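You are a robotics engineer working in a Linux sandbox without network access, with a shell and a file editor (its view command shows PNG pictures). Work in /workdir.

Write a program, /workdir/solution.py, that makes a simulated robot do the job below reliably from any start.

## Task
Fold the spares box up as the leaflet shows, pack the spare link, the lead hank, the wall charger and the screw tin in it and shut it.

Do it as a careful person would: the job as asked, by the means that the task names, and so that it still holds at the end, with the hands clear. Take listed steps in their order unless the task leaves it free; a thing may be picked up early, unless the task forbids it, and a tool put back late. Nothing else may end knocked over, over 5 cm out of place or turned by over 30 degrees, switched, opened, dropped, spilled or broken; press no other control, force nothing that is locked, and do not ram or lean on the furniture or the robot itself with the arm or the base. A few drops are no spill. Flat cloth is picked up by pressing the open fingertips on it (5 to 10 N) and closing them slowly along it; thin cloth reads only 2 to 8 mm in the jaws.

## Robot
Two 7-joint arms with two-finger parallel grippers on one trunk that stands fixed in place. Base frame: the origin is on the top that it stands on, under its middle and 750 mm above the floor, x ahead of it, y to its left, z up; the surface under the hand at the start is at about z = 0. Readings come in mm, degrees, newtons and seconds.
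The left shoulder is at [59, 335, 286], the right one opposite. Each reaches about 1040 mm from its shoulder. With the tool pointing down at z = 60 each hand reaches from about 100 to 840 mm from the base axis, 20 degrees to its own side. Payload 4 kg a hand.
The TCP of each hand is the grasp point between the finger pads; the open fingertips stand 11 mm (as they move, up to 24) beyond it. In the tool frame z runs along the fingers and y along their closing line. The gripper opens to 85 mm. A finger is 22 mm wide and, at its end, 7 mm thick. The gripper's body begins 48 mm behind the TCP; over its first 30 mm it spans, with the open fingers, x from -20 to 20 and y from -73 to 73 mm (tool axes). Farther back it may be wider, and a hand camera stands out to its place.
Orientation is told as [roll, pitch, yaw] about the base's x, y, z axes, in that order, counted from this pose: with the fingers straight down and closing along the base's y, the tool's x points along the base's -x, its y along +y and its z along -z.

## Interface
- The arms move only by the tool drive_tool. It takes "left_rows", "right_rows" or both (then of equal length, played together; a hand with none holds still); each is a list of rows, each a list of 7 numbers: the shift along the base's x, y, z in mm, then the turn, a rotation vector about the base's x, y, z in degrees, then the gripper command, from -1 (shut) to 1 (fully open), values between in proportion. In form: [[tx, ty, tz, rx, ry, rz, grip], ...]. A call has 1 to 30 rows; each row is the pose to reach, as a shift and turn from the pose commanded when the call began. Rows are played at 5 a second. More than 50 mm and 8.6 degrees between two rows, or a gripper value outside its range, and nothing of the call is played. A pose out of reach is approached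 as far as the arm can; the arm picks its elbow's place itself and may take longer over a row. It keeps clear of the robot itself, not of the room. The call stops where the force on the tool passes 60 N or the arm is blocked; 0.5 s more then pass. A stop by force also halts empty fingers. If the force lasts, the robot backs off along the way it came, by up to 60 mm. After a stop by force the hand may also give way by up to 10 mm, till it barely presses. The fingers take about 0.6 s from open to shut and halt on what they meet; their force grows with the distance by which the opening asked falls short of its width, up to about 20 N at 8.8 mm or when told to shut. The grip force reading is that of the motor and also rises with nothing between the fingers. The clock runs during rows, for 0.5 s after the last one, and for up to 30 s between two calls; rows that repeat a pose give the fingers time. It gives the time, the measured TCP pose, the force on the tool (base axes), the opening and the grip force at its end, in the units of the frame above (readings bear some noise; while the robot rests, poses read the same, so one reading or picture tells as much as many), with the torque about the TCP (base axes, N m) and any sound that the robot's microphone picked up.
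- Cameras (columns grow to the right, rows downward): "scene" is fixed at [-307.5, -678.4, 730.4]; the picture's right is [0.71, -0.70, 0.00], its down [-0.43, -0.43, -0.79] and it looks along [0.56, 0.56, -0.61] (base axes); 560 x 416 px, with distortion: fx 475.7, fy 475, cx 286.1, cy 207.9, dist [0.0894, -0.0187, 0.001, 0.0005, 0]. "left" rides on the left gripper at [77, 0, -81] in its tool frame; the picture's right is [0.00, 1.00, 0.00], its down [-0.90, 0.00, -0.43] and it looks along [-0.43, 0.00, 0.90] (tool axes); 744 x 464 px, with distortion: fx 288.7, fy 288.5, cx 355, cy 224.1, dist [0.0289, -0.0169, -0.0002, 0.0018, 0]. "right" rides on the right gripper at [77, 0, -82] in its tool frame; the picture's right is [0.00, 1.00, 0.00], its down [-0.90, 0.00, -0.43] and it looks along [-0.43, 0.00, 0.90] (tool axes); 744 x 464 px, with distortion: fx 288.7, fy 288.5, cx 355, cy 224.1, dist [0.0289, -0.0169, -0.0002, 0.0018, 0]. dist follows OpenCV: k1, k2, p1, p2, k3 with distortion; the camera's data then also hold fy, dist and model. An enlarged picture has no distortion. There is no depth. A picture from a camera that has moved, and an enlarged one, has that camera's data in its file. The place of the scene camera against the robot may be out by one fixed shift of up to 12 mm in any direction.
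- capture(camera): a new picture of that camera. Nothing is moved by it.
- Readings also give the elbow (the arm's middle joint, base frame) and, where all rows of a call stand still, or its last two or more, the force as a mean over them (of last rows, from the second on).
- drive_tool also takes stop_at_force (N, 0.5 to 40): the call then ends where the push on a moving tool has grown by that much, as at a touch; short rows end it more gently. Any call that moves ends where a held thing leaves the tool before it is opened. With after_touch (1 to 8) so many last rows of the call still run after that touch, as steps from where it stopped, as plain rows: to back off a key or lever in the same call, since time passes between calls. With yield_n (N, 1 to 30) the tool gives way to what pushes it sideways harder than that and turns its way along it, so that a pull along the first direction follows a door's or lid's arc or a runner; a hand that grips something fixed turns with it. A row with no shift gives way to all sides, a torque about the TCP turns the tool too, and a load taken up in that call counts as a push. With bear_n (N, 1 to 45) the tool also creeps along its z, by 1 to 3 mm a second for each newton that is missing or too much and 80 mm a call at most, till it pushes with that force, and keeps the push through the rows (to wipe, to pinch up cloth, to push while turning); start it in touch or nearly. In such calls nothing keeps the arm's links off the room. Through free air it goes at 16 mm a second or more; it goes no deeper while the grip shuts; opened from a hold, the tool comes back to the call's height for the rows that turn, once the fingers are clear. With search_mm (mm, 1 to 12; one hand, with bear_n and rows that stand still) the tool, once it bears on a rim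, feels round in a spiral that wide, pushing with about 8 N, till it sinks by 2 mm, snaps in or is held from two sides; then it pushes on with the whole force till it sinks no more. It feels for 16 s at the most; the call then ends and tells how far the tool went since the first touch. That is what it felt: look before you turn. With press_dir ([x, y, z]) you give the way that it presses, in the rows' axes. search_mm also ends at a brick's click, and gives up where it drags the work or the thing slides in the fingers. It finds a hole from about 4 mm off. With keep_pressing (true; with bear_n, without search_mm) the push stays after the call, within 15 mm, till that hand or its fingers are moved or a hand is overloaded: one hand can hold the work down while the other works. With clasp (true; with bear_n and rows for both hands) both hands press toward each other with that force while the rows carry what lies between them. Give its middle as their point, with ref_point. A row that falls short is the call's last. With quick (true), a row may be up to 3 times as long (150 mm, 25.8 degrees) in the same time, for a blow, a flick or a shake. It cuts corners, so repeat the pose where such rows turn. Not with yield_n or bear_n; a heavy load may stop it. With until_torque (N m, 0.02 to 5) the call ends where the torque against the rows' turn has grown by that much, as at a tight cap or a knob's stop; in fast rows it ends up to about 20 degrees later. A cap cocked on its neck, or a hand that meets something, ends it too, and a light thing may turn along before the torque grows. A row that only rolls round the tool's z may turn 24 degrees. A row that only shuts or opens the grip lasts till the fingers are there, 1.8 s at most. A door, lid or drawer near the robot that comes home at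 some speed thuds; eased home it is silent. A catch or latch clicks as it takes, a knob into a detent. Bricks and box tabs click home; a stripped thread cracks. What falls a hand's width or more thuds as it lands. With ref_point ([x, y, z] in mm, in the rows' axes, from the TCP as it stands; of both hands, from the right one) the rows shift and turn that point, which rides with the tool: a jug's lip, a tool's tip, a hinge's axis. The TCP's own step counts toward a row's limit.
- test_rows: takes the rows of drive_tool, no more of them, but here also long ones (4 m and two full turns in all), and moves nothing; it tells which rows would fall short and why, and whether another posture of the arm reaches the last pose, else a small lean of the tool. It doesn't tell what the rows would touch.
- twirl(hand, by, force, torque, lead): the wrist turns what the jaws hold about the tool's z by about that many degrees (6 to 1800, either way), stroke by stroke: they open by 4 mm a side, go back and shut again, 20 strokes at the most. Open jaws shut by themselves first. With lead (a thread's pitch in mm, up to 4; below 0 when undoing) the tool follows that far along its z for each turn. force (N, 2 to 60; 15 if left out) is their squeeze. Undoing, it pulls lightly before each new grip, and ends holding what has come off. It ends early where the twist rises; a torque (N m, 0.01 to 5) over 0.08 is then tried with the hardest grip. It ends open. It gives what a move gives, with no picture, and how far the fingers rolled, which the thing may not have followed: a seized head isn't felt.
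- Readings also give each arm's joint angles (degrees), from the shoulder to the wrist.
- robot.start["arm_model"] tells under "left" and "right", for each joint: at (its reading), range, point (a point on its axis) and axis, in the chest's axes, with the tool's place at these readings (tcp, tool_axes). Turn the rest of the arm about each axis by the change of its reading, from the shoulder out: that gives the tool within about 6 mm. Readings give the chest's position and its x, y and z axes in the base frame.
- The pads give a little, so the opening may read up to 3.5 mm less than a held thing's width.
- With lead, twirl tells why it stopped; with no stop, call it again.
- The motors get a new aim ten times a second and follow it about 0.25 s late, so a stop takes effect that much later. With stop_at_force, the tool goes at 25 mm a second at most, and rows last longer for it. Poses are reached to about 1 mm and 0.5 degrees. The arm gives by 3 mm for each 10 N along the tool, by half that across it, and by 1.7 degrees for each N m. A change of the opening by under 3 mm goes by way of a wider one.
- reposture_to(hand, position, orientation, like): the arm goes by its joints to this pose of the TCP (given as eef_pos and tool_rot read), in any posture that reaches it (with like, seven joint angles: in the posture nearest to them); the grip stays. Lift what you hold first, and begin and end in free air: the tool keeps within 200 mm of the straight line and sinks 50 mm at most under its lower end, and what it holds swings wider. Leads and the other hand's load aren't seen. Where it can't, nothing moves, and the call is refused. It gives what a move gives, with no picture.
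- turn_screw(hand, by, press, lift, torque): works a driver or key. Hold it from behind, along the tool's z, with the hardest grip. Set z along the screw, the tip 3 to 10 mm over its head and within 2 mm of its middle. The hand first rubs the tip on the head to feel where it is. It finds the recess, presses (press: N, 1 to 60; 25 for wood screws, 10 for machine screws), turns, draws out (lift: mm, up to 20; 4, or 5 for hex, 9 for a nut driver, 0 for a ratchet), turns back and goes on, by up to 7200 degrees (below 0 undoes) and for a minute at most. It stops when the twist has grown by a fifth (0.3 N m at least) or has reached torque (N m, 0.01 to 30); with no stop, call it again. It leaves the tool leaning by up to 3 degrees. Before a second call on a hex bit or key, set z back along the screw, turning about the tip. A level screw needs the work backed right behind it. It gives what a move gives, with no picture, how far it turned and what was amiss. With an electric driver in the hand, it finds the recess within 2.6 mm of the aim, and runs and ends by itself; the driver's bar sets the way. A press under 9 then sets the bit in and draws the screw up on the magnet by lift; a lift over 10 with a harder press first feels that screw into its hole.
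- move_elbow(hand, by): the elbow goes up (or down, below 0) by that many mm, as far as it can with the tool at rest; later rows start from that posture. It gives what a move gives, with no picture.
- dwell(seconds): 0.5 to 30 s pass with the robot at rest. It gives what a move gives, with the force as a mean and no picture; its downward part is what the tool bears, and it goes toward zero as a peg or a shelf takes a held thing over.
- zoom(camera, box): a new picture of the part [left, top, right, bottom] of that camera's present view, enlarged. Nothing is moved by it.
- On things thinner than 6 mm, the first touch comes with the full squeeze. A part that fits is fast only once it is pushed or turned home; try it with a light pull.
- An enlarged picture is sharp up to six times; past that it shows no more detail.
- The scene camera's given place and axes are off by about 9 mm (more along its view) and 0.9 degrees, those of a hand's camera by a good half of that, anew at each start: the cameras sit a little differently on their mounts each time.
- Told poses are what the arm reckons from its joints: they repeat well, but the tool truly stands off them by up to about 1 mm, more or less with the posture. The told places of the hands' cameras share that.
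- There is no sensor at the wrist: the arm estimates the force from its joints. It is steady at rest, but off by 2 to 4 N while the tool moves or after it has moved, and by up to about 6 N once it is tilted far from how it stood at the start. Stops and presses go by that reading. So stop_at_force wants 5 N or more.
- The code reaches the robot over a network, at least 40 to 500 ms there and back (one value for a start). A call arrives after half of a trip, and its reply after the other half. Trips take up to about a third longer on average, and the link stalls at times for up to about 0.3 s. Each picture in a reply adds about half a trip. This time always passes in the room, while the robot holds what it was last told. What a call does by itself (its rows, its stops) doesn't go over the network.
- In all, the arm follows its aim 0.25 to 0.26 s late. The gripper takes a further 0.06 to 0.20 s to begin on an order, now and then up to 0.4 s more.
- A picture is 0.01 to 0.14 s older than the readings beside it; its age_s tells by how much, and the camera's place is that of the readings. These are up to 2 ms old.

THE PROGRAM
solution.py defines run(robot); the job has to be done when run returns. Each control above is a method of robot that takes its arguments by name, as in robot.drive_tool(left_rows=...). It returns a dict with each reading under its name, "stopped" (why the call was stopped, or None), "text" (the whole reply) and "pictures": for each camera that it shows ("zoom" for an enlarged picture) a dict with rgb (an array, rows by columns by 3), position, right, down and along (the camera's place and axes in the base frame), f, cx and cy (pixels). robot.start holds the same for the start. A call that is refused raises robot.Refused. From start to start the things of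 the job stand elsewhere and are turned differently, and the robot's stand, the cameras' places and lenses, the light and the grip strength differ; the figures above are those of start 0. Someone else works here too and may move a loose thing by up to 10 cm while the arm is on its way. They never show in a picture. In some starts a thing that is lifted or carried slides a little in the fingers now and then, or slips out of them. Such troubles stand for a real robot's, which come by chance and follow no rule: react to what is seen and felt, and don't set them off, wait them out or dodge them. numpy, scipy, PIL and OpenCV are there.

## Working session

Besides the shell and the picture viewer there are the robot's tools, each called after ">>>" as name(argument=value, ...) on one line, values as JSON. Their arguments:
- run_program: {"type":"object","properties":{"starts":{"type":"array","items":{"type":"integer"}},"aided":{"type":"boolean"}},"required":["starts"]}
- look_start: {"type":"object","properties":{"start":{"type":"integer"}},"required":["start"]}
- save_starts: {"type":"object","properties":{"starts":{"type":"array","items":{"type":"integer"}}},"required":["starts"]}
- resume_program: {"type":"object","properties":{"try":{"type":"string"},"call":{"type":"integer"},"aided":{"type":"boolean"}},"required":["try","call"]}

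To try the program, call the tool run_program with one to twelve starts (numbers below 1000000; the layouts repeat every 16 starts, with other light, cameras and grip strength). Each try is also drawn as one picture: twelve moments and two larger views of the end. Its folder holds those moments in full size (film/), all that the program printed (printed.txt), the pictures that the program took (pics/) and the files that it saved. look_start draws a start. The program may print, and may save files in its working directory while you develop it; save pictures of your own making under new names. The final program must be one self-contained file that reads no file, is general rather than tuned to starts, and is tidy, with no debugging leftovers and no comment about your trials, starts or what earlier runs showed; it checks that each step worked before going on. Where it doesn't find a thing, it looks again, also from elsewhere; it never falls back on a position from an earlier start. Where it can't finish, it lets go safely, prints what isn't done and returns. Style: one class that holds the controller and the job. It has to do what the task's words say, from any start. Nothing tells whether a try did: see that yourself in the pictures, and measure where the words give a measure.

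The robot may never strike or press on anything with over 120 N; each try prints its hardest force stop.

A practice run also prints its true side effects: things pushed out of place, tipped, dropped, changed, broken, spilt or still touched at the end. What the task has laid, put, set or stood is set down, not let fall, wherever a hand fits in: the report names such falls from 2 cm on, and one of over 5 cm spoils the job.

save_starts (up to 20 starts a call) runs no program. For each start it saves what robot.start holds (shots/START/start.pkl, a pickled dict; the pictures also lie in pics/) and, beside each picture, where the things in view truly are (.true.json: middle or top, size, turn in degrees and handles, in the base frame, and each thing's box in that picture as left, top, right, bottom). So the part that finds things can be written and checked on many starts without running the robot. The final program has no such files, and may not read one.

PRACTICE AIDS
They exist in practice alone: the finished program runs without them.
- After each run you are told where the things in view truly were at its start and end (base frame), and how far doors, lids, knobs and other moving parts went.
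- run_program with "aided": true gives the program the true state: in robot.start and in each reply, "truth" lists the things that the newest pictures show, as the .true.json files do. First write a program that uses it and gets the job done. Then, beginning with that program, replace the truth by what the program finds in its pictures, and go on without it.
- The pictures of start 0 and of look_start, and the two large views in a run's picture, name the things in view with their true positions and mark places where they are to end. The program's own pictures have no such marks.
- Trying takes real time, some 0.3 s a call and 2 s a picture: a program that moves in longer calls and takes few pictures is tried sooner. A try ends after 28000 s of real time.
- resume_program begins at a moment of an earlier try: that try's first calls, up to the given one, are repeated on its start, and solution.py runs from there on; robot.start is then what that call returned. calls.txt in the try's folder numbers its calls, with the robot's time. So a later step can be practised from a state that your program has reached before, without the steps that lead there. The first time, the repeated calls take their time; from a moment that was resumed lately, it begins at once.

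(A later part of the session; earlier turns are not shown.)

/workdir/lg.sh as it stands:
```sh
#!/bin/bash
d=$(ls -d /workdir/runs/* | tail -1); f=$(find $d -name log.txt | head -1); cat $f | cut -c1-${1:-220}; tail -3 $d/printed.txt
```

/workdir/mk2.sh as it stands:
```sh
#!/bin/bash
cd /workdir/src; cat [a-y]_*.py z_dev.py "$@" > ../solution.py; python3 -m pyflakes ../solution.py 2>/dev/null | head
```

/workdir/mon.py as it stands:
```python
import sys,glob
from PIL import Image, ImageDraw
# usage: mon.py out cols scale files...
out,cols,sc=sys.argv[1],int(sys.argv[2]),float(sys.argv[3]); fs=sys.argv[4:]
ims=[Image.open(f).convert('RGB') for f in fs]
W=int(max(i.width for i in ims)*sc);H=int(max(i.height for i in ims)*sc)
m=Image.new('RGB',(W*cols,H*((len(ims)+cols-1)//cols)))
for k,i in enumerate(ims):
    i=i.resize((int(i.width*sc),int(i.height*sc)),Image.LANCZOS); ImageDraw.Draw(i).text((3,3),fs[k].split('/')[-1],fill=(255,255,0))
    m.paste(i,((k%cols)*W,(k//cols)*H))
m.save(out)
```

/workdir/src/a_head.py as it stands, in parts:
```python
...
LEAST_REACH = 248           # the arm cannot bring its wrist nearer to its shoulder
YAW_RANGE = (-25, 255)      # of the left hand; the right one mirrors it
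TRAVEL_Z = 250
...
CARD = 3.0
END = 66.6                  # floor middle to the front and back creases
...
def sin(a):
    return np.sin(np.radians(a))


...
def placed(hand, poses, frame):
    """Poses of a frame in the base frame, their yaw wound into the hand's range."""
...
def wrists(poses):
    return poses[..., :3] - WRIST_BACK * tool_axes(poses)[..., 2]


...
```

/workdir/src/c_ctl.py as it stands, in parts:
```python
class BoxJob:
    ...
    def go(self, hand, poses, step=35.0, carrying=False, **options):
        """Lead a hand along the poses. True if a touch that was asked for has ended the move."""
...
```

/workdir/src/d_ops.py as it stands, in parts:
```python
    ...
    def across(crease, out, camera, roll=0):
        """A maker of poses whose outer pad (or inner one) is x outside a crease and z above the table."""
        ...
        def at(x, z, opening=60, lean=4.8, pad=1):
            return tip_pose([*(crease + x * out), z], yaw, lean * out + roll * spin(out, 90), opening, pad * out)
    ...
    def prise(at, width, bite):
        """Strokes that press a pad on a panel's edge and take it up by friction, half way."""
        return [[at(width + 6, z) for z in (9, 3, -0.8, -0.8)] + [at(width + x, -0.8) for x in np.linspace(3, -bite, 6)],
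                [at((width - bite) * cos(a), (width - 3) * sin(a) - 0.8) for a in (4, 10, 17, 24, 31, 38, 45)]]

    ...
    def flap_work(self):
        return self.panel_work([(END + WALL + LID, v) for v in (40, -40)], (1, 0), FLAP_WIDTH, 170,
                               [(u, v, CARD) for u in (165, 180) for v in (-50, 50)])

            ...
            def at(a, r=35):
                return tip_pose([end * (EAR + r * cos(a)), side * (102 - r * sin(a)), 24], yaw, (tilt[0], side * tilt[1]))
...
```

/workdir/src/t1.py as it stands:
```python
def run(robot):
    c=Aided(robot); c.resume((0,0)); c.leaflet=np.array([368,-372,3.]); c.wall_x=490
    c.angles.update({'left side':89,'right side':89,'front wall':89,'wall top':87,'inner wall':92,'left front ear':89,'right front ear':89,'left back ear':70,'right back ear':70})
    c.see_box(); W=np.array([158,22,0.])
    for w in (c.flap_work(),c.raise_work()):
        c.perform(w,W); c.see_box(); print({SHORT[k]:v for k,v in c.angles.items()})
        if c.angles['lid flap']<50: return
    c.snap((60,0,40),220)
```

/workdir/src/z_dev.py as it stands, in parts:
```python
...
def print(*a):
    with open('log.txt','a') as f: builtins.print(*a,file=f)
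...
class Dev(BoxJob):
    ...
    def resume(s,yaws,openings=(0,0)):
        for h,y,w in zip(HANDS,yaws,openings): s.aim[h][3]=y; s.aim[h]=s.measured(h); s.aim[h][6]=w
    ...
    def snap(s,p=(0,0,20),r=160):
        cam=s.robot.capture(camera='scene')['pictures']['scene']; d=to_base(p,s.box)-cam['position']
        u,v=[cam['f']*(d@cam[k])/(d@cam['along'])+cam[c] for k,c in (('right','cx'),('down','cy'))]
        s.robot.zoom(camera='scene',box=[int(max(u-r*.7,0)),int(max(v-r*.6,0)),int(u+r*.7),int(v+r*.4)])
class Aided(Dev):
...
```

>>> resume_program(try="038_start9", call=128, aided=true)

```text
start 9: the program crashed; ended at 258 s after 1 calls; force stops 0; side effects: none; picture: runs/039_start9/film.png
truly, at the start (base frame, mm): spares box middle [200.0, -16.0, 2.0], turned -96.0 degrees; spare link middle [132.0, 222.0, 8.0], turned 3.0 degrees; spares box inside top [201.0, -16.0, 3.0], turned -96.0 degrees; lead hank middle [270.0, 171.0, 11.0], turned -3.0 degrees; wall charger middle [55.0, -198.0, 11.0], turned -120.0 degrees; screw tin middle [130.0, -263.0, 9.0], turned -68.0 degrees; box leaflet middle [368.0, -372.0, 133.0], turned -87.0 degrees; spares box right lid wing middle [357.0, -139.0, 2.0], turned to 0.0 degrees (shut 90.0, open 0.0); spares box left lid wing middle [379.0, 72.0, 2.0], turned to 0.0 degrees (shut 90.0, open 0.0); spares box left back ear middle [296.0, 90.0, 2.0], turned to 0.0 degrees (shut 90.0, open 0.0); spares box right back ear middle [272.0, -140.0, 2.0], turned to 0.0 degrees (shut 90.0, open 0.0); spares box lid flap middle [441.0, -41.0, 2.0], turned to 0.0 degrees (shut 90.0, open 0.0); spares box lid middle [365.0, -33.0, 2.0], turned to -0.0 degrees (shut 90.0, open 0.0); spares box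 back wall middle [285.0, -25.0, 2.0], turned to -0.0 degrees (shut 90.0, open 0.0); spares box left side middle [212.0, 99.0, 2.0], turned to 0.0 degrees (shut 90.0, open 0.0); spares box right side middle [188.0, -131.0, 2.0], turned to 0.0 degrees (shut 90.0, open 0.0)
truly, at the end (base frame, mm): spares box middle [158.0, 22.0, 2.0], turned -90.0 degrees; spare link middle [217.0, 210.0, 8.0], turned 2.0 degrees; spares box inside top [160.0, 22.0, 3.0], turned -90.0 degrees; lead hank middle [270.0, 171.0, 11.0], turned -3.0 degrees; wall charger middle [55.0, -198.0, 11.0], turned -120.0 degrees; screw tin middle [130.0, -263.0, 9.0], turned -68.0 degrees; spares box left side middle [158.0, 119.0, 21.0], turned to 88.6 degrees (shut 90.0, open 0.0); spares box right side middle [158.0, -75.0, 21.0], turned to 89.8 degrees (shut 90.0, open 0.0); spares box left back ear middle [228.0, 98.0, 21.0], turned to 70.3 degrees (shut 90.0, open 0.0); spares box right front ear middle [95.0, -51.0, 21.0], turned to 89.5 degrees (shut 90.0, open 0.0); spares box wall top middle [94.0, 22.0, 40.0], turned to 86.6 degrees (shut 90.0, open 0.0); spares box right back ear middle [228.0, -54.0, 20.0], turned to 71.7 degrees (shut 90.0, open 0.0); spares box inner wall middle [98.0, 22.0, 21.0], turned to 92.3 degrees (shut 90.0, open 0.0); spares box front wall middle [91.0, 22.0, 21.0], turned to 89.2 degrees (shut 90.0, open 0.0); spares box left lid wing middle [327.0, 114.0, 16.0], turned to 89.7 degrees (shut 90.0, open 0.0); box leaflet middle [370.0, -374.0, 133.0], turned -87.0 degrees
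truly, parts that move: spares box right lid wing turns from 90 (shut) to 0 (open) degrees: 0 at the start, 0 to 172 on the way, 90.1 at the end; spares box left lid wing turns from 90 (shut) to 0 (open) degrees: 0 at the start, 0 to 172 on the way, 89.7 at the end; spares box left back ear turns from 90 (shut) to 0 (open) degrees: 0 at the start, 0 to 70.3 on the way, 70.3 at the end; spares box right back ear turns from 90 (shut) to 0 (open) degrees: 0 at the start, 0 to 71.7 on the way, 71.7 at the end; spares box lid flap turns from 90 (shut) to 0 (open) degrees: 0 at the start, 0 to 0.3 on the way, 0.3 at the end; spares box lid turns from 90 (shut) to 0 (open) degrees: -0 at the start, -0 to 0.2 on the way, 0 at the end; spares box back wall turns from 90 (shut) to 0 (open) degrees: -0 at the start, -0.2 to -0 on the way, -0 at the end; spares box left side turns from 90 (shut) to 0 (open) degrees: 0 at the start, 0 to 88.6 on the way, 88.6 at the end
Traceback (most recent call last):
  File "solution.py", line 681, in run
    c.perform(w,W); c.see_box(); print({SHORT[k]:v for k,v in c.angles.items()})
    ~~~~~~~~~^^^^^
  File "solution.py", line 398, in perform
    hand, strokes, hold = self.set_up(work, wanted)
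                          ~~~~~~~~~~~^^^^^^^^^^^^^^
  File "solution.py", line 657, in set_up
    t=time.process_time(); c=super().set_up(work,wanted)
                             ~~~~~~~~~~~~~~^^^^^^^^^^^^^
  File "solution.py", line 390, in set_up
    self.move_box(self.stage_for(choices, wanted))
                  ~~~~~~~~~~~~~~^^^^^^^^^^^^^^^^^
  File "solution.py", line 382, in stage_for
    raise Trouble('there is no room to work on the box')
<run_path>.Trouble: there is no room to work on the box
```

```bash
cd /workdir; ./lg.sh
```

```text
  File "solution.py", line 382, in stage_for
    raise Trouble('there is no room to work on the box')
<run_path>.Trouble: there is no room to work on the box
```

```bash
cd /workdir/src; python3 -c "
import pickle
s=pickle.load(open('../shots/9/start.pkl','rb'))
for j in s['arm_model']['left']['joints'] if isinstance(s['arm_model']['left'],dict) and 'joints' in s['arm_model']['left'] else s['arm_model']['left']: print(j)
"
cat > t2.py <<'EOF'
def run(robot):
    c=Aided(robot); c.verbose=False; c.resume((0,0)); c.leaflet=np.array([368,-372,3.]); c.wall_x=490
    h='left'
    for z in (250,100):
      for x,y,lx,ly in ((150,90,0,0),(160,0,0,0),(200,-80,0,0),(300,-60,0,0),(400,-60,0,0),(400,60,0,0),(300,60,0,0),(300,60,16,0),(300,60,-16,0),(300,60,0,16),(300,60,0,-16),(400,170,0,0),(330,200,0,0),(340,280,0,0),(220,110,0,0)):
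        c.go(h,[[x,y,z,90,lx,ly,0]],45); j=c.state['left_joint angles']; w=wrists(c.aim[h])-[60,330,286]
        print(x,y,z,lx,ly,'az %.0f dist %.0f yaw0 %.0f'%(np.degrees(np.arctan2(w[1],w[0])),np.linalg.norm(w),j[6]+90),np.round(j),c.state.get("left joints allow a turn about the tool's z of"))
    c.go(h,[[390,60,100,90,0,0,0]])
    for yaw in (180,270,300,330,90,0,-45,-90):
        try: c.go(h,[[390,60,100,yaw,0,0,0]]); print(yaw,np.round(c.state['left_joint angles']),c.state['left_elbow'])
        except Trouble as e: print(yaw,e,c.state['text'][:200])
EOF
cd ..; ./mk2.sh t2.py
```

```text
at
range
point
axis
slides
tcp
tool_axes
```

>>> resume_program(try="038_start9", call=128, aided=true)

```text
start 9: the program ran to its end; ended at 332 s after 40 calls; force stops 0; side effects: none; picture: runs/040_start9/film.png
truly, at the start (base frame, mm): spares box middle [200.0, -16.0, 2.0], turned -96.0 degrees; spare link middle [132.0, 222.0, 8.0], turned 3.0 degrees; spares box inside top [201.0, -16.0, 3.0], turned -96.0 degrees; lead hank middle [270.0, 171.0, 11.0], turned -3.0 degrees; wall charger middle [55.0, -198.0, 11.0], turned -120.0 degrees; screw tin middle [130.0, -263.0, 9.0], turned -68.0 degrees; box leaflet middle [368.0, -372.0, 133.0], turned -87.0 degrees; spares box right lid wing middle [357.0, -139.0, 2.0], turned to 0.0 degrees (shut 90.0, open 0.0); spares box left lid wing middle [379.0, 72.0, 2.0], turned to 0.0 degrees (shut 90.0, open 0.0); spares box left back ear middle [296.0, 90.0, 2.0], turned to 0.0 degrees (shut 90.0, open 0.0); spares box right back ear middle [272.0, -140.0, 2.0], turned to 0.0 degrees (shut 90.0, open 0.0); spares box lid flap middle [441.0, -41.0, 2.0], turned to 0.0 degrees (shut 90.0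, open 0.0); spares box lid middle [365.0, -33.0, 2.0], turned to -0.0 degrees (shut 90.0, open 0.0); spares box back wall middle [285.0, -25.0, 2.0], turned to -0.0 degrees (shut 90.0, open 0.0); spares box left side middle [212.0, 99.0, 2.0], turned to 0.0 degrees (shut 90.0, open 0.0); spares box right side middle [188.0, -131.0, 2.0], turned to 0.0 degrees (shut 90.0, open 0.0)
truly, at the end (base frame, mm): spares box middle [158.0, 22.0, 2.0], turned -90.0 degrees; spare link middle [217.0, 210.0, 8.0], turned 2.0 degrees; spares box inside top [160.0, 22.0, 3.0], turned -90.0 degrees; lead hank middle [270.0, 171.0, 11.0], turned -3.0 degrees; wall charger middle [55.0, -198.0, 11.0], turned -120.0 degrees; screw tin middle [130.0, -263.0, 9.0], turned -68.0 degrees; spares box lid flap middle [400.0, 22.0, 2.0], turned to 0.3 degrees (shut 90.0, open 0.0); spares box left lid wing middle [327.0, 114.0, 16.0], turned to 89.7 degrees (shut 90.0, open 0.0); spares box lid middle [324.0, 22.0, 2.0], turned to 0.0 degrees (shut 90.0, open 0.0); spares box right lid wing middle [327.0, -70.0, 16.0], turned to 90.1 degrees (shut 90.0, open 0.0); spares box back wall middle [244.0, 22.0, 2.0], turned to -0.0 degrees (shut 90.0, open 0.0); spares box left back ear middle [228.0, 98.0, 21.0], turned to 70.3 degrees (shut 90.0, open 0.0); spares box right back ear middle [228.0, -54.0, 20.0], turned to 71.7 degrees (shut 90.0, open 0.0); spares box left side middle [158.0, 119.0, 21.0], turned to 88.6 degrees (shut 90.0, open 0.0); spares box right side middle [158.0, -75.0, 21.0], turned to 89.8 degrees (shut 90.0, open 0.0); spares box right front ear middle [95.0, -51.0, 21.0], turned to 89.5 degrees (shut 90.0, open 0.0)
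truly, parts that move: spares box right lid wing turns from 90 (shut) to 0 (open) degrees: 0 at the start, 0 to 90.1 on the way, 90.1 at the end; spares box left lid wing turns from 90 (shut) to 0 (open) degrees: 0 at the start, 0 to 89.7 on the way, 89.7 at the end; spares box left back ear turns from 90 (shut) to 0 (open) degrees: 0 at the start, 0 to 70.3 on the way, 70.3 at the end; spares box right back ear turns from 90 (shut) to 0 (open) degrees: 0 at the start, 0 to 71.7 on the way, 71.7 at the end; spares box lid flap turns from 90 (shut) to 0 (open) degrees: 0 at the start, 0 to 0.3 on the way, 0.3 at the end; spares box lid turns from 90 (shut) to 0 (open) degrees: -0 at the start, -0 to -0 on the way, 0 at the end; spares box back wall turns from 90 (shut) to 0 (open) degrees: -0 at the start, -0 to -0 on the way, -0 at the end; spares box left side turns from 90 (shut) to 0 (open) degrees: 0 at the start, 0 to 88.6 on the way, 88.6 at the end
```

```bash
cd /workdir; ./lg.sh
```

```text
150 90 250 0 0 az -69 dist 375 yaw0 114 [ 23.  -2. -44. 119.  -2.  63.  24.] [150.0, -200.0]
160 0 250 0 0 az -73 dist 440 yaw0 95 [ 34.  14. -47. 106.  11.  65.   5.] [230.0, -190.0]
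200 -80 250 0 0 az -71 dist 512 yaw0 92 [ 42.  26. -43.  91.  19.  71.   2.] [220.0, -200.0]
300 -60 250 0 0 az -58 dist 533 yaw0 104 [ 31.  30. -43.  86.  20.  72.  14.] [200.0, -210.0]
400 -60 250 0 0 az -49 dist 585 yaw0 114 [ 27.  37. -40.  74.  23.  78.  24.] [180.0, -260.0]
400 60 250 0 0 az -38 dist 513 yaw0 125 [ 10.  26. -42.  92.  18.  70.  35.] [180.0, -230.0]
300 60 250 0 0 az -48 dist 453 yaw0 117 [ 11.  16. -47. 104.  14.  65.  27.] [210.0, -220.0]
300 60 250 16 0 az -40 dist 497 yaw0 125 [  7.  27. -47.  94.   7.  77.  35.] [200.0, -230.0]
300 60 250 -16 0 az -60 dist 406 yaw0 102 [ 20.   9. -46. 113.  26.  57.  12.] [210.0, -190.0]
300 60 250 0 16 az -38 dist 400 yaw0 143 [ -4.   8. -46. 114.  -8.  50.  53.] [210.0, -230.0]
300 60 250 0 -16 az -56 dist 502 yaw0 107 [ 30.  25. -38.  94.  21.  83.  17.] [200.0, -210.0]
400 170 250 0 0 az -25 dist 465 yaw0 144 [ -4.  16. -36. 102.  11.  66.  54.] [180.0, -240.0]
330 200 250 0 0 az -26 dist 406 yaw0 150 [ -9.   5. -38. 114.   4.  62.  60.] [190.0, -230.0]
340 280 250 0 0 az -10 dist 395 yaw0 169 [-19.   2. -30. 116.   2.  62.  79.] [180.0, -250.0]
220 110 250 0 0 az -54 dist 386 yaw0 125 [  3.   1. -51. 117.   2.  63.  35.] [140.0, -210.0]
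150 90 100 0 0 az -69 dist 285 yaw0 79 [ 34.  22. -43. 136.  29.  32. -11.] [250.0, -260.0]
160 0 100 0 0 az -73 dist 366 yaw0 76 [ 43.  30. -40. 121.  30.  40. -14.] [230.0, -240.0]
200 -80 100 0 0 az -71 dist 451 yaw0 81 [ 46.  39. -38. 104.  31.  49.  -9.] [220.0, -230.0]
300 -60 100 0 0 az -58 dist 474 yaw0 94 [ 33.  41. -39.  99.  32.  52.   4.] [200.0, -260.0]
400 -60 100 0 0 az -49 dist 532 yaw0 106 [ 27.  47. -38.  87.  32.  58.  16.] [180.0, -260.0]
400 60 100 0 0 az -38 dist 451 yaw0 112 [ 12.  39. -41. 104.  33.  49.  22.] [180.0, -290.0]
300 60 100 0 0 az -48 dist 382 yaw0 100 [ 19.  32. -41. 118.  32.  42.  10.] [200.0, -290.0]
300 60 100 16 0 az -40 dist 437 yaw0 115 [  9.  42. -47. 107.  22.  55.  25.] [200.0, -290.0]
300 60 100 -16 0 az -60 dist 331 yaw0 73 [ 42.  25. -23. 128.  50.  31. -17.] [210.0, -260.0]
300 60 100 0 16 az -38 dist 323 yaw0 109 [  2.  30. -47. 129.  31.  20.  19.] [200.0, -290.0]
300 60 100 0 -16 az -56 dist 443 yaw0 96 [ 32.  38. -35. 106.  32.  61.   6.] [210.0, -280.0]
400 170 100 0 0 az -25 dist 396 yaw0 123 [ -4.  34. -41. 116.  32.  43.  33.] [180.0, -310.0]
330 200 100 0 0 az -26 dist 324 yaw0 121 [ -6.  26. -42. 129.  31.  35.  31.] [190.0, -320.0]
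340 280 100 0 0 az -10 dist 310 yaw0 136 [-23.  25. -43. 132.  31.  34.  46.] [190.0, -350.0]
220 110 100 0 0 az -54 dist 299 yaw0 95 [ 21.  23. -41. 133.  29.  32.   5.] [230.0, -280.0]
180 [ 29.  32. -14. 106.  10.  42. -49.] [259.1, 225.1, 641.0]
270 [  46.   31.   11.  108.   -9.   42. -121.] [215.0, 175.1, 644.9]
300 [  53.   32.   20.  108.  -15.   42. -144.] [200.0, 156.0, 643.0]
330 [  62.   34.   32.  108.  -25.   45. -166.] [177.8, 125.0, 634.2]
90 [ 16.  36. -34. 106.  27.  46.  26.] [297.9, 266.0, 626.8]
0 [  4.  46. -57. 106.  47.  56.  98.] [357.0, 319.1, 584.1]
-45 [ -0.  51. -67. 106.  55.  62. 137.] [384.0, 341.0, 554.1]
-90 [ -3.  59. -77. 106.  62.  71. 175.] [418.0, 360.1, 506.0]
```

```bash
cd /workdir/src; sed -i 's/YAW_RANGE = (-25, 255) /YAW_RANGE = (-28, 285) /' a_head.py; cd ..; ./mk2.sh t1.py
```

```text
(no output)
```

>>> resume_program(try="038_start9", call=128, aided=true)

```text
start 9: the program ran to its end; ended at 301 s after 17 calls; force stops 0; side effects: none; picture: runs/041_start9/film.png
truly, at the start (base frame, mm): spares box middle [200.0, -16.0, 2.0], turned -96.0 degrees; spare link middle [132.0, 222.0, 8.0], turned 3.0 degrees; spares box inside top [201.0, -16.0, 3.0], turned -96.0 degrees; lead hank middle [270.0, 171.0, 11.0], turned -3.0 degrees; wall charger middle [55.0, -198.0, 11.0], turned -120.0 degrees; screw tin middle [130.0, -263.0, 9.0], turned -68.0 degrees; box leaflet middle [368.0, -372.0, 133.0], turned -87.0 degrees; spares box right lid wing middle [357.0, -139.0, 2.0], turned to 0.0 degrees (shut 90.0, open 0.0); spares box left lid wing middle [379.0, 72.0, 2.0], turned to 0.0 degrees (shut 90.0, open 0.0); spares box left back ear middle [296.0, 90.0, 2.0], turned to 0.0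 degrees (shut 90.0, open 0.0); spares box right back ear middle [272.0, -140.0, 2.0], turned to 0.0 degrees (shut 90.0, open 0.0); spares box lid flap middle [441.0, -41.0, 2.0], turned to 0.0 degrees (shut 90.0, open 0.0); spares box lid middle [365.0, -33.0, 2.0], turned to -0.0 degrees (shut 90.0, open 0.0); spares box back wall middle [285.0, -25.0, 2.0], turned to -0.0 degrees (shut 90.0, open 0.0); spares box left side middle [212.0, 99.0, 2.0], turned to 0.0 degrees (shut 90.0, open 0.0); spares box right side middle [188.0, -131.0, 2.0], turned to 0.0 degrees (shut 90.0, open 0.0)
truly, at the end (base frame, mm): spares box middle [156.0, 19.0, 2.0], turned -89.0 degrees; spare link middle [217.0, 210.0, 8.0], turned 2.0 degrees; spares box inside top [158.0, 19.0, 3.0], turned -89.0 degrees; lead hank middle [270.0, 171.0, 11.0], turned -3.0 degrees; wall charger middle [55.0, -198.0, 11.0], turned -120.0 degrees; screw tin middle [130.0, -263.0, 9.0], turned -68.0 degrees; spares box left side middle [154.0, 116.0, 21.0], turned to 88.6 degrees (shut 90.0, open 0.0); spares box right side middle [158.0, -78.0, 21.0], turned to 89.7 degrees (shut 90.0, open 0.0); spares box left back ear middle [225.0, 97.0, 21.0], turned to 70.3 degrees (shut 90.0, open 0.0); spares box right front ear middle [94.0, -56.0, 21.0], turned to 89.5 degrees (shut 90.0, open 0.0); spares box right back ear middle [228.0, -55.0, 21.0], turned to 71.6 degrees (shut 90.0, open 0.0); spares box wall top middle [93.0, 18.0, 40.0], turned to 86.6 degrees (shut 90.0, open 0.0); spares box inner wall middle [96.0, 18.0, 21.0], turned to 92.3 degrees (shut 90.0, open 0.0); spares box front wall middle [89.0, 17.0, 21.0], turned to 89.2 degrees (shut 90.0, open 0.0); spares box left lid wing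 middle [323.0, 115.0, 16.0], turned to 89.7 degrees (shut 90.0, open 0.0); box leaflet middle [370.0, -374.0, 133.0], turned -87.0 degrees
truly, parts that move: spares box right lid wing turns from 90 (shut) to 0 (open) degrees: 0 at the start, 0 to 90.1 on the way, 90 at the end; spares box left lid wing turns from 90 (shut) to 0 (open) degrees: 0 at the start, 0 to 89.7 on the way, 89.7 at the end; spares box left back ear turns from 90 (shut) to 0 (open) degrees: 0 at the start, 0 to 70.3 on the way, 70.3 at the end; spares box right back ear turns from 90 (shut) to 0 (open) degrees: 0 at the start, 0 to 71.7 on the way, 71.6 at the end; spares box lid flap turns from 90 (shut) to 0 (open) degrees: 0 at the start, 0 to 5.2 on the way, 5 at the end; spares box lid turns from 90 (shut) to 0 (open) degrees: -0 at the start, -0 to 0.2 on the way, 0.2 at the end; spares box back wall turns from 90 (shut) to 0 (open) degrees: -0 at the start, -0.2 to -0 on the way, -0.2 at the end; spares box left side turns from 90 (shut) to 0 (open) degrees: 0 at the start, 0 to 88.6 on the way, 88.6 at the end
```

```bash
cd /workdir; ./lg.sh
```

```text
  cast left start [234.9  40.   30.4 -90.    4.8   0.   60. ] hold [161.7 -53.3  26.7   0.   -8.   -8.    0. ] box [157.9  21.7  -0. ] cpu 0.6
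 262 r p(162,-53,36) e(0,0,-1) F(-0,-1,-1) w0 g32   >> SL=89 SR=90 WL=90 WR=90 eLB=70 eRB=72 eRF=90 box[158.2  21.8   0.1]
 263 r p(162,-53,27) e(1,0,13) F(-5,-8,34) w0 g30   >> 
 274 l p(236,40,31) e(1,-0,1) F(0,0,1) w60 g0   >> 
 276 l p(225,41,23) e(9,1,2) F(12,1,-1) w62 g5   >> flap=5
 279 l p(211,40,40) e(0,-0,1) F(-0,-0,-1) w60 g0   >>  box[155.8  19.4   1.4]
 280 l p(242,40,26) e(1,-0,0) F(-0,-0,-0) w46 g0   >> 
 282 l p(209,40,44) e(1,0,0) F(1,1,-1) w46 g0   >> 
 285 l p(185,40,26) e(1,-0,2) F(0,0,6) w46 g1   >> 
 287 l p(221,40,69) e(0,0,1) F(0,1,-2) w46 g0   >> 
 301 r p(-7,-228,249) e(-0,0,-1) F(1,-0,-1) w0 g32   >> h1=89 h2=87 h3=92
{'h1': 89.2, 'h2': 86.6, 'h3': 92.3, 'BW': -0.2, 'lid': 0.2, 'flap': 5.0, 'SL': 88.6, 'eLF': 89, 'eLB': 70.3, 'WL': 89.7, 'SR': 89.7, 'eRF': 89.5, 'eRB': 71.6, 'WR': 90.0}
```

```bash
cd /workdir/src; python3 - <<'EOF'
s=open('d_ops.py').read()
s=s.replace("[(u, v, CARD) for u in (165, 180) for v in (-50, 50)])","[(u, v, CARD) for u in (165, 180) for v in (-50, 50)], bite=24)")
s=s.replace("[at(width + x, -0.8) for x in np.linspace(3, -bite, 6)]","[at(width + x, -0.8 + min(x, 0) / 15) for x in np.linspace(3, -bite, 7)]")
s=s.replace("(width - 3) * sin(a) - 0.8) for a","(width - 3) * sin(a) - 0.8 - bite / 15) for a")
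open('d_ops.py','w').write(s)
EOF
cd ..; ./mk2.sh t1.py
```

```text
(no output)
```

>>> resume_program(try="038_start9", call=128, aided=true)

```text
start 9: the program ran to its end; ended at 359 s after 37 calls; force stops 0; side effects: none; picture: runs/042_start9/film.png
truly, at the start (base frame, mm): spares box middle [200.0, -16.0, 2.0], turned -96.0 degrees; spare link middle [132.0, 222.0, 8.0], turned 3.0 degrees; spares box inside top [201.0, -16.0, 3.0], turned -96.0 degrees; lead hank middle [270.0, 171.0, 11.0], turned -3.0 degrees; wall charger middle [55.0, -198.0, 11.0], turned -120.0 degrees; screw tin middle [130.0, -263.0, 9.0], turned -68.0 degrees; box leaflet middle [368.0, -372.0, 133.0], turned -87.0 degrees; spares box right lid wing middle [357.0, -139.0, 2.0], turned to 0.0 degrees (shut 90.0, open 0.0); spares box left lid wing middle [379.0, 72.0, 2.0], turned to 0.0 degrees (shut 90.0, open 0.0); spares box left back ear middle [296.0, 90.0, 2.0], turned to 0.0 degrees (shut 90.0, open 0.0); spares box right back ear middle [272.0, -140.0, 2.0], turned to 0.0 degrees (shut 90.0, open 0.0); spares box lid flap middle [441.0, -41.0, 2.0], turned to 0.0 degrees (shut 90.0, open 0.0); spares box lid middle [365.0, -33.0, 2.0], turned to -0.0 degrees (shut 90.0, open 0.0); spares box back wall middle [285.0, -25.0, 2.0], turned to -0.0 degrees (shut 90.0, open 0.0); spares box left side middle [212.0, 99.0, 2.0], turned to 0.0 degrees (shut 90.0, open 0.0); spares box right side middle [188.0, -131.0, 2.0], turned to 0.0 degrees (shut 90.0, open 0.0)
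truly, at the end (base frame, mm): spares box middle [153.0, 14.0, 2.0], turned -87.0 degrees; spare link middle [217.0, 210.0, 8.0], turned 2.0 degrees; spares box inside top [155.0, 15.0, 3.0], turned -87.0 degrees; lead hank middle [270.0, 171.0, 11.0], turned -3.0 degrees; wall charger middle [55.0, -198.0, 11.0], turned -120.0 degrees; screw tin middle [130.0, -263.0, 9.0], turned -68.0 degrees; spares box left side middle [148.0, 111.0, 21.0], turned to 88.6 degrees (shut 90.0, open 0.0); spares box right side middle [158.0, -82.0, 21.0], turned to 89.0 degrees (shut 90.0, open 0.0); spares box left back ear middle [219.0, 95.0, 21.0], turned to 70.2 degrees (shut 90.0, open 0.0); spares box right front ear middle [94.0, -62.0, 21.0], turned to 89.5 degrees (shut 90.0, open 0.0); spares box right back ear middle [227.0, -58.0, 21.0], turned to 71.9 degrees (shut 90.0, open 0.0); spares box wall top middle [89.0, 11.0, 40.0], turned to 86.6 degrees (shut 90.0, open 0.0); spares box left lid wing middle [317.0, 116.0, 16.0], turned to 89.7 degrees (shut 90.0, open 0.0); spares box inner wall middle [93.0, 11.0, 21.0], turned to 92.3 degrees (shut 90.0, open 0.0); spares box front wall middle [86.0, 11.0, 21.0], turned to 89.2 degrees (shut 90.0, open 0.0); box leaflet middle [370.0, -374.0, 133.0], turned -87.0 degrees
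truly, parts that move: spares box right lid wing turns from 90 (shut) to 0 (open) degrees: 0 at the start, 0 to 90.1 on the way, 90 at the end; spares box left lid wing turns from 90 (shut) to 0 (open) degrees: 0 at the start, 0 to 89.7 on the way, 89.7 at the end; spares box left back ear turns from 90 (shut) to 0 (open) degrees: 0 at the start, 0 to 70.3 on the way, 70.2 at the end; spares box right back ear turns from 90 (shut) to 0 (open) degrees: 0 at the start, 0 to 71.9 on the way, 71.9 at the end; spares box lid flap turns from 90 (shut) to 0 (open) degrees: 0 at the start, 0 to 165.2 on the way, 85.3 at the end; spares box lid turns from 90 (shut) to 0 (open) degrees: -0 at the start, -0.4 to 0.4 on the way, -0.4 at the end; spares box back wall turns from 90 (shut) to 0 (open) degrees: -0 at the start, -0.2 to 0.3 on the way, 0.3 at the end; spares box left side turns from 90 (shut) to 0 (open) degrees: 0 at the start, 0 to 88.6 on the way, 88.6 at the end
```

```bash
cd /workdir; ./lg.sh
```

```text
  cast left start [234.9  40.   30.4 -90.    4.8   0.   60. ] hold [161.7 -53.3  26.7   0.   -8.   -8.    0. ] box [157.9  21.7  -0. ] cpu 0.5
 261 r p(163,-53,36) e(1,0,-1) F(0,-2,0) w0 g32   >> SL=89 SR=90 WL=90 WR=90 eLB=70 eRB=72 eRF=90 box[158.2  21.8   0.1]
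 263 r p(163,-54,27) e(1,-0,13) F(-4,-8,35) w0 g30   >> 
 274 l p(236,40,30) e(1,-0,0) F(0,-0,0) w60 g0   >> 
 276 l p(219,44,22) e(15,4,3) F(20,7,1) w63 g10   >> flap=5 box[153.4  16.5   2.2]
 279 l p(212,43,41) e(9,3,3) F(11,7,3) w62 g6   >> flap=42 box[151.8  14.4   3. ]
 280 l p(242,39,26) e(0,-1,0) F(-1,-1,0) w46 g0   >> flap=16
 282 l p(214,39,47) e(6,-1,3) F(8,0,2) w47 g4   >> flap=64
 285 l p(187,38,28) e(2,-2,4) F(1,-1,8) w47 g2   >> flap=165
 287 l p(221,40,69) e(0,0,1) F(-0,-0,-1) w46 g0   >> flap=85
 301 r p(-4,-228,249) e(1,0,-1) F(1,-0,-1) w0 g32   >> h1=89 h2=87 h3=92
{'h1': 89.2, 'h2': 86.6, 'h3': 92.3, 'BW': -0.2, 'lid': 0.2, 'flap': 85.3, 'SL': 88.6, 'eLF': 89, 'eLB': 70.2, 'WL': 89.7, 'SR': 89.7, 'eRF': 89.5, 'eRB': 71.6, 'WR': 90.0}
  cast left start [211.8  55.   33.4 -90.    4.8   0.   60. ] hold [-35.  -50.   27.1  90.    0.    0.    0. ] box [152.9  13.6   3. ] cpu 0.4
 314 r p(-35,-50,37) e(0,-0,-1) F(-1,-1,-1) w0 g32   >> 
 316 r p(-35,-50,26) e(-0,0,12) F(-2,-5,35) w0 g30   >> 
 327 l p(212,55,33) e(1,0,-0) F(0,1,1) w60 g0   >> 
 328 l p(199,55,24) e(5,-0,2) F(9,-1,1) w61 g4   >> 
 331 l p(178,55,100) e(0,0,0) F(1,-0,0) w60 g0   >> flap=92
 334 l p(32,55,173) e(0,0,0) F(1,1,1) w60 g0   >> 
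 336 l p(179,55,116) e(1,-0,-1) F(-1,0,-1) w60 g0   >> flap=85
{'h1': 89.2, 'h2': 86.6, 'h3': 92.3, 'BW': 0.3, 'lid': -0.4, 'flap': 85.3, 'SL': 88.6, 'eLF': 89, 'eLB': 70.2, 'WL': 89.7, 'SR': 89.0, 'eRF': 89.5, 'eRB': 71.9, 'WR': 90.0}
```

```bash
cd /workdir/src; awk '$2>298 && $2<330' ../runs/042*/calls.txt; cat > t3.py <<'EOF'
def run(robot):
    c=Aided(robot); c.resume((270,-270),(60,0)); c.box=np.array([152.9,13.6,3.]); c.aim['right'][2]-=12
    print(c.aim)
    at=c.across((END,55),(1,0),-1); L=162.5
    for x,z in ((L+11,1),(L+5,1),(L,1),(L-4,1),(L-7,1),(L-7,4),(L-7,7),(L-7,10),(L-7.5,14),(L-8,20),(L-9,28)):
        c.go('left',[placed('left',at(x,z),c.box)]*2); print('    ',x,z,{k:c.truth[k].get('now') for k in ('back wall','lid','lid flap')},c.truth['spares box']['tilt'],c.truth['lid flap']['centre'])
        if z==10: c.snap((200,0,20),100)
EOF
```

```text
144 300.9 s drive_tool
145 301.1 s capture
146 306.5 s drive_tool
147 312.0 s drive_tool
148 314.2 s drive_tool
149 315.7 s drive_tool
150 320.5 s drive_tool
151 325.2 s drive_tool
152 326.6 s drive_tool
153 328.5 s drive_tool
```

```bash
cd /workdir; ./mk2.sh t3.py
```

```text
(no output)
```

>>> resume_program(try="042_start9", call=152, aided=true)

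```text
start 9: the program ran to its end; ended at 340 s after 13 calls; force stops 0; side effects: spares is still touched; spares flap is still touched; picture: runs/043_start9/film.png
truly, at the start (base frame, mm): spares box middle [200.0, -16.0, 2.0], turned -96.0 degrees; spare link middle [132.0, 222.0, 8.0], turned 3.0 degrees; spares box inside top [201.0, -16.0, 3.0], turned -96.0 degrees; lead hank middle [270.0, 171.0, 11.0], turned -3.0 degrees; wall charger middle [55.0, -198.0, 11.0], turned -120.0 degrees; screw tin middle [130.0, -263.0, 9.0], turned -68.0 degrees; box leaflet middle [368.0, -372.0, 133.0], turned -87.0 degrees; spares box right lid wing middle [357.0, -139.0, 2.0], turned to 0.0 degrees (shut 90.0, open 0.0); spares box left lid wing middle [379.0, 72.0, 2.0], turned to 0.0 degrees (shut 90.0, open 0.0); spares box left back ear middle [296.0, 90.0, 2.0], turned to 0.0 degrees (shut 90.0, open 0.0); spares box right back ear middle [272.0, -140.0, 2.0], turned to 0.0 degrees (shut 90.0, open 0.0); spares box lid flap middle [441.0, -41.0, 2.0], turned to 0.0 degrees (shut 90.0, open 0.0); spares box lid middle [365.0, -33.0, 2.0], turned to -0.0 degrees (shut 90.0, open 0.0); spares box back wall middle [285.0, -25.0, 2.0], turned to -0.0 degrees (shut 90.0, open 0.0); spares box left side middle [212.0, 99.0, 2.0], turned to 0.0 degrees (shut 90.0, open 0.0); spares box right side middle [188.0, -131.0, 2.0], turned to 0.0 degrees (shut 90.0, open 0.0)
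truly, at the end (base frame, mm): spares box middle [153.0, 14.0, 1.0], turned -87.0 degrees; spare link middle [217.0, 210.0, 8.0], turned 2.0 degrees; spares box inside top [154.0, 14.0, 3.0], turned -87.0 degrees; lead hank middle [270.0, 171.0, 11.0], turned -3.0 degrees; wall charger middle [55.0, -198.0, 11.0], turned -120.0 degrees; screw tin middle [130.0, -263.0, 9.0], turned -68.0 degrees; spares box right front ear middle [93.0, -62.0, 21.0], turned to 89.5 degrees (shut 90.0, open 0.0); spares box left lid wing middle [312.0, 115.0, 32.0], turned to 89.7 degrees (shut 90.0, open 0.0); spares box inner wall middle [93.0, 11.0, 21.0], turned to 92.3 degrees (shut 90.0, open 0.0); spares box right side middle [158.0, -82.0, 21.0], turned to 89.7 degrees (shut 90.0, open 0.0); spares box wall top middle [89.0, 11.0, 40.0], turned to 86.6 degrees (shut 90.0, open 0.0); spares box front wall middle [86.0, 11.0, 21.0], turned to 89.2 degrees (shut 90.0, open 0.0); spares box lid flap middle [375.0, 27.0, 45.0], turned to 85.3 degrees (shut 90.0, open 0.0); spares box lid middle [317.0, 24.0, 18.0], turned to 6.2 degrees (shut 90.0, open 0.0); spares box right back ear middle [227.0, -58.0, 20.0], turned to 71.6 degrees (shut 90.0, open 0.0); spares box left back ear middle [219.0, 95.0, 21.0], turned to 70.2 degrees (shut 90.0, open 0.0)
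truly, parts that move: spares box right lid wing turns from 90 (shut) to 0 (open) degrees: 0 at the start, 0 to 90.1 on the way, 90 at the end; spares box left lid wing turns from 90 (shut) to 0 (open) degrees: 0 at the start, 0 to 89.7 on the way, 89.7 at the end; spares box left back ear turns from 90 (shut) to 0 (open) degrees: 0 at the start, 0 to 70.3 on the way, 70.2 at the end; spares box right back ear turns from 90 (shut) to 0 (open) degrees: 0 at the start, 0 to 71.7 on the way, 71.6 at the end; spares box lid flap turns from 90 (shut) to 0 (open) degrees: 0 at the start, 0 to 165.2 on the way, 85.3 at the end; spares box lid turns from 90 (shut) to 0 (open) degrees: -0 at the start, -0 to 6.2 on the way, 6.2 at the end; spares box back wall turns from 90 (shut) to 0 (open) degrees: -0 at the start, -0.2 to 3.9 on the way, 3.9 at the end; spares box left side turns from 90 (shut) to 0 (open) degrees: 0 at the start, 0 to 88.6 on the way, 88.6 at the end
```

```bash
cd /workdir; ./lg.sh; python3 mon.py /tmp/m.png 2 1.0 $(ls runs/043*/pics/*zoom*.png)
```

```text
{'left': array([362.1,  80. ,  33.4, 272.9,   4.6,   0.4,  60. ]), 'right': array([ 120.4,  -37.9,   14.1, -267.1,    0.3,    0. ,    0. ])}
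 328 l p(212,54,22) e(0,-1,0) F(0,1,2) w60 g0   >> SR=90 WL=90 eRB=72 eRF=90 flap=85 h1=89 h2=87 h3=92 box[152.7  14.1   3.1]
     173.5 1 {'back wall': 0.1, 'lid': 0.0, 'lid flap': 85.3} 0 [381.0, 26.0, 17.0]
 329 l p(206,55,22) e(-0,-0,-0) F(1,-0,1) w60 g0   >> 
     167.5 1 {'back wall': 0.1, 'lid': 0.0, 'lid flap': 85.3} 0 [381.0, 26.0, 17.0]
 330 l p(201,55,22) e(-0,-0,-0) F(1,1,0) w60 g0   >> 
     162.5 1 {'back wall': 0.1, 'lid': 0.0, 'lid flap': 85.3} 0 [381.0, 26.0, 17.0]
 331 l p(200,54,23) e(3,-1,0) F(5,1,0) w61 g2   >> 
     158.5 1 {'back wall': 0.3, 'lid': 0.0, 'lid flap': 85.3} 0 [381.0, 26.0, 17.0]
 332 l p(199,54,23) e(5,-1,1) F(8,1,0) w61 g4   >> 
     155.5 1 {'back wall': 0.4, 'lid': 0.3, 'lid flap': 85.3} 0 [381.0, 26.0, 18.0]
 333 l p(199,54,26) e(5,-1,1) F(7,-0,-0) w61 g3   >> 
     155.5 4 {'back wall': 0.9, 'lid': 1.0, 'lid flap': 85.3} 0 [381.0, 27.0, 21.0]
 334 l p(199,55,29) e(5,-0,1) F(7,1,-0) w61 g4   >> 
     155.5 7 {'back wall': 1.4, 'lid': 1.8, 'lid flap': 85.3} 0 [380.0, 27.0, 24.0]
 336 l p(198,55,32) e(5,-0,1) F(5,1,-0) w61 g3   >> BW=2 lid=2
     155.5 10 {'back wall': 2.1, 'lid': 2.3, 'lid flap': 85.3} 0 [380.0, 27.0, 27.0]
 337 l p(198,55,36) e(5,-0,1) F(6,2,-1) w61 g3   >> 
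     155.0 14 {'back wall': 2.8, 'lid': 3.2, 'lid flap': 85.3} 0 [379.0, 27.0, 31.0]
 339 l p(197,55,42) e(5,-0,1) F(5,0,-1) w61 g3   >> lid=4
     154.5 20 {'back wall': 3.9, 'lid': 4.5, 'lid flap': 85.3} 0 [378.0, 27.0, 37.0]
 340 l p(196,55,50) e(4,-0,1) F(5,1,-1) w61 g3   >> eLB=70
     153.5 28 {'back wall': 3.9, 'lid': 6.2, 'lid flap': 85.3} 0 [375.0, 27.0, 45.0]
```

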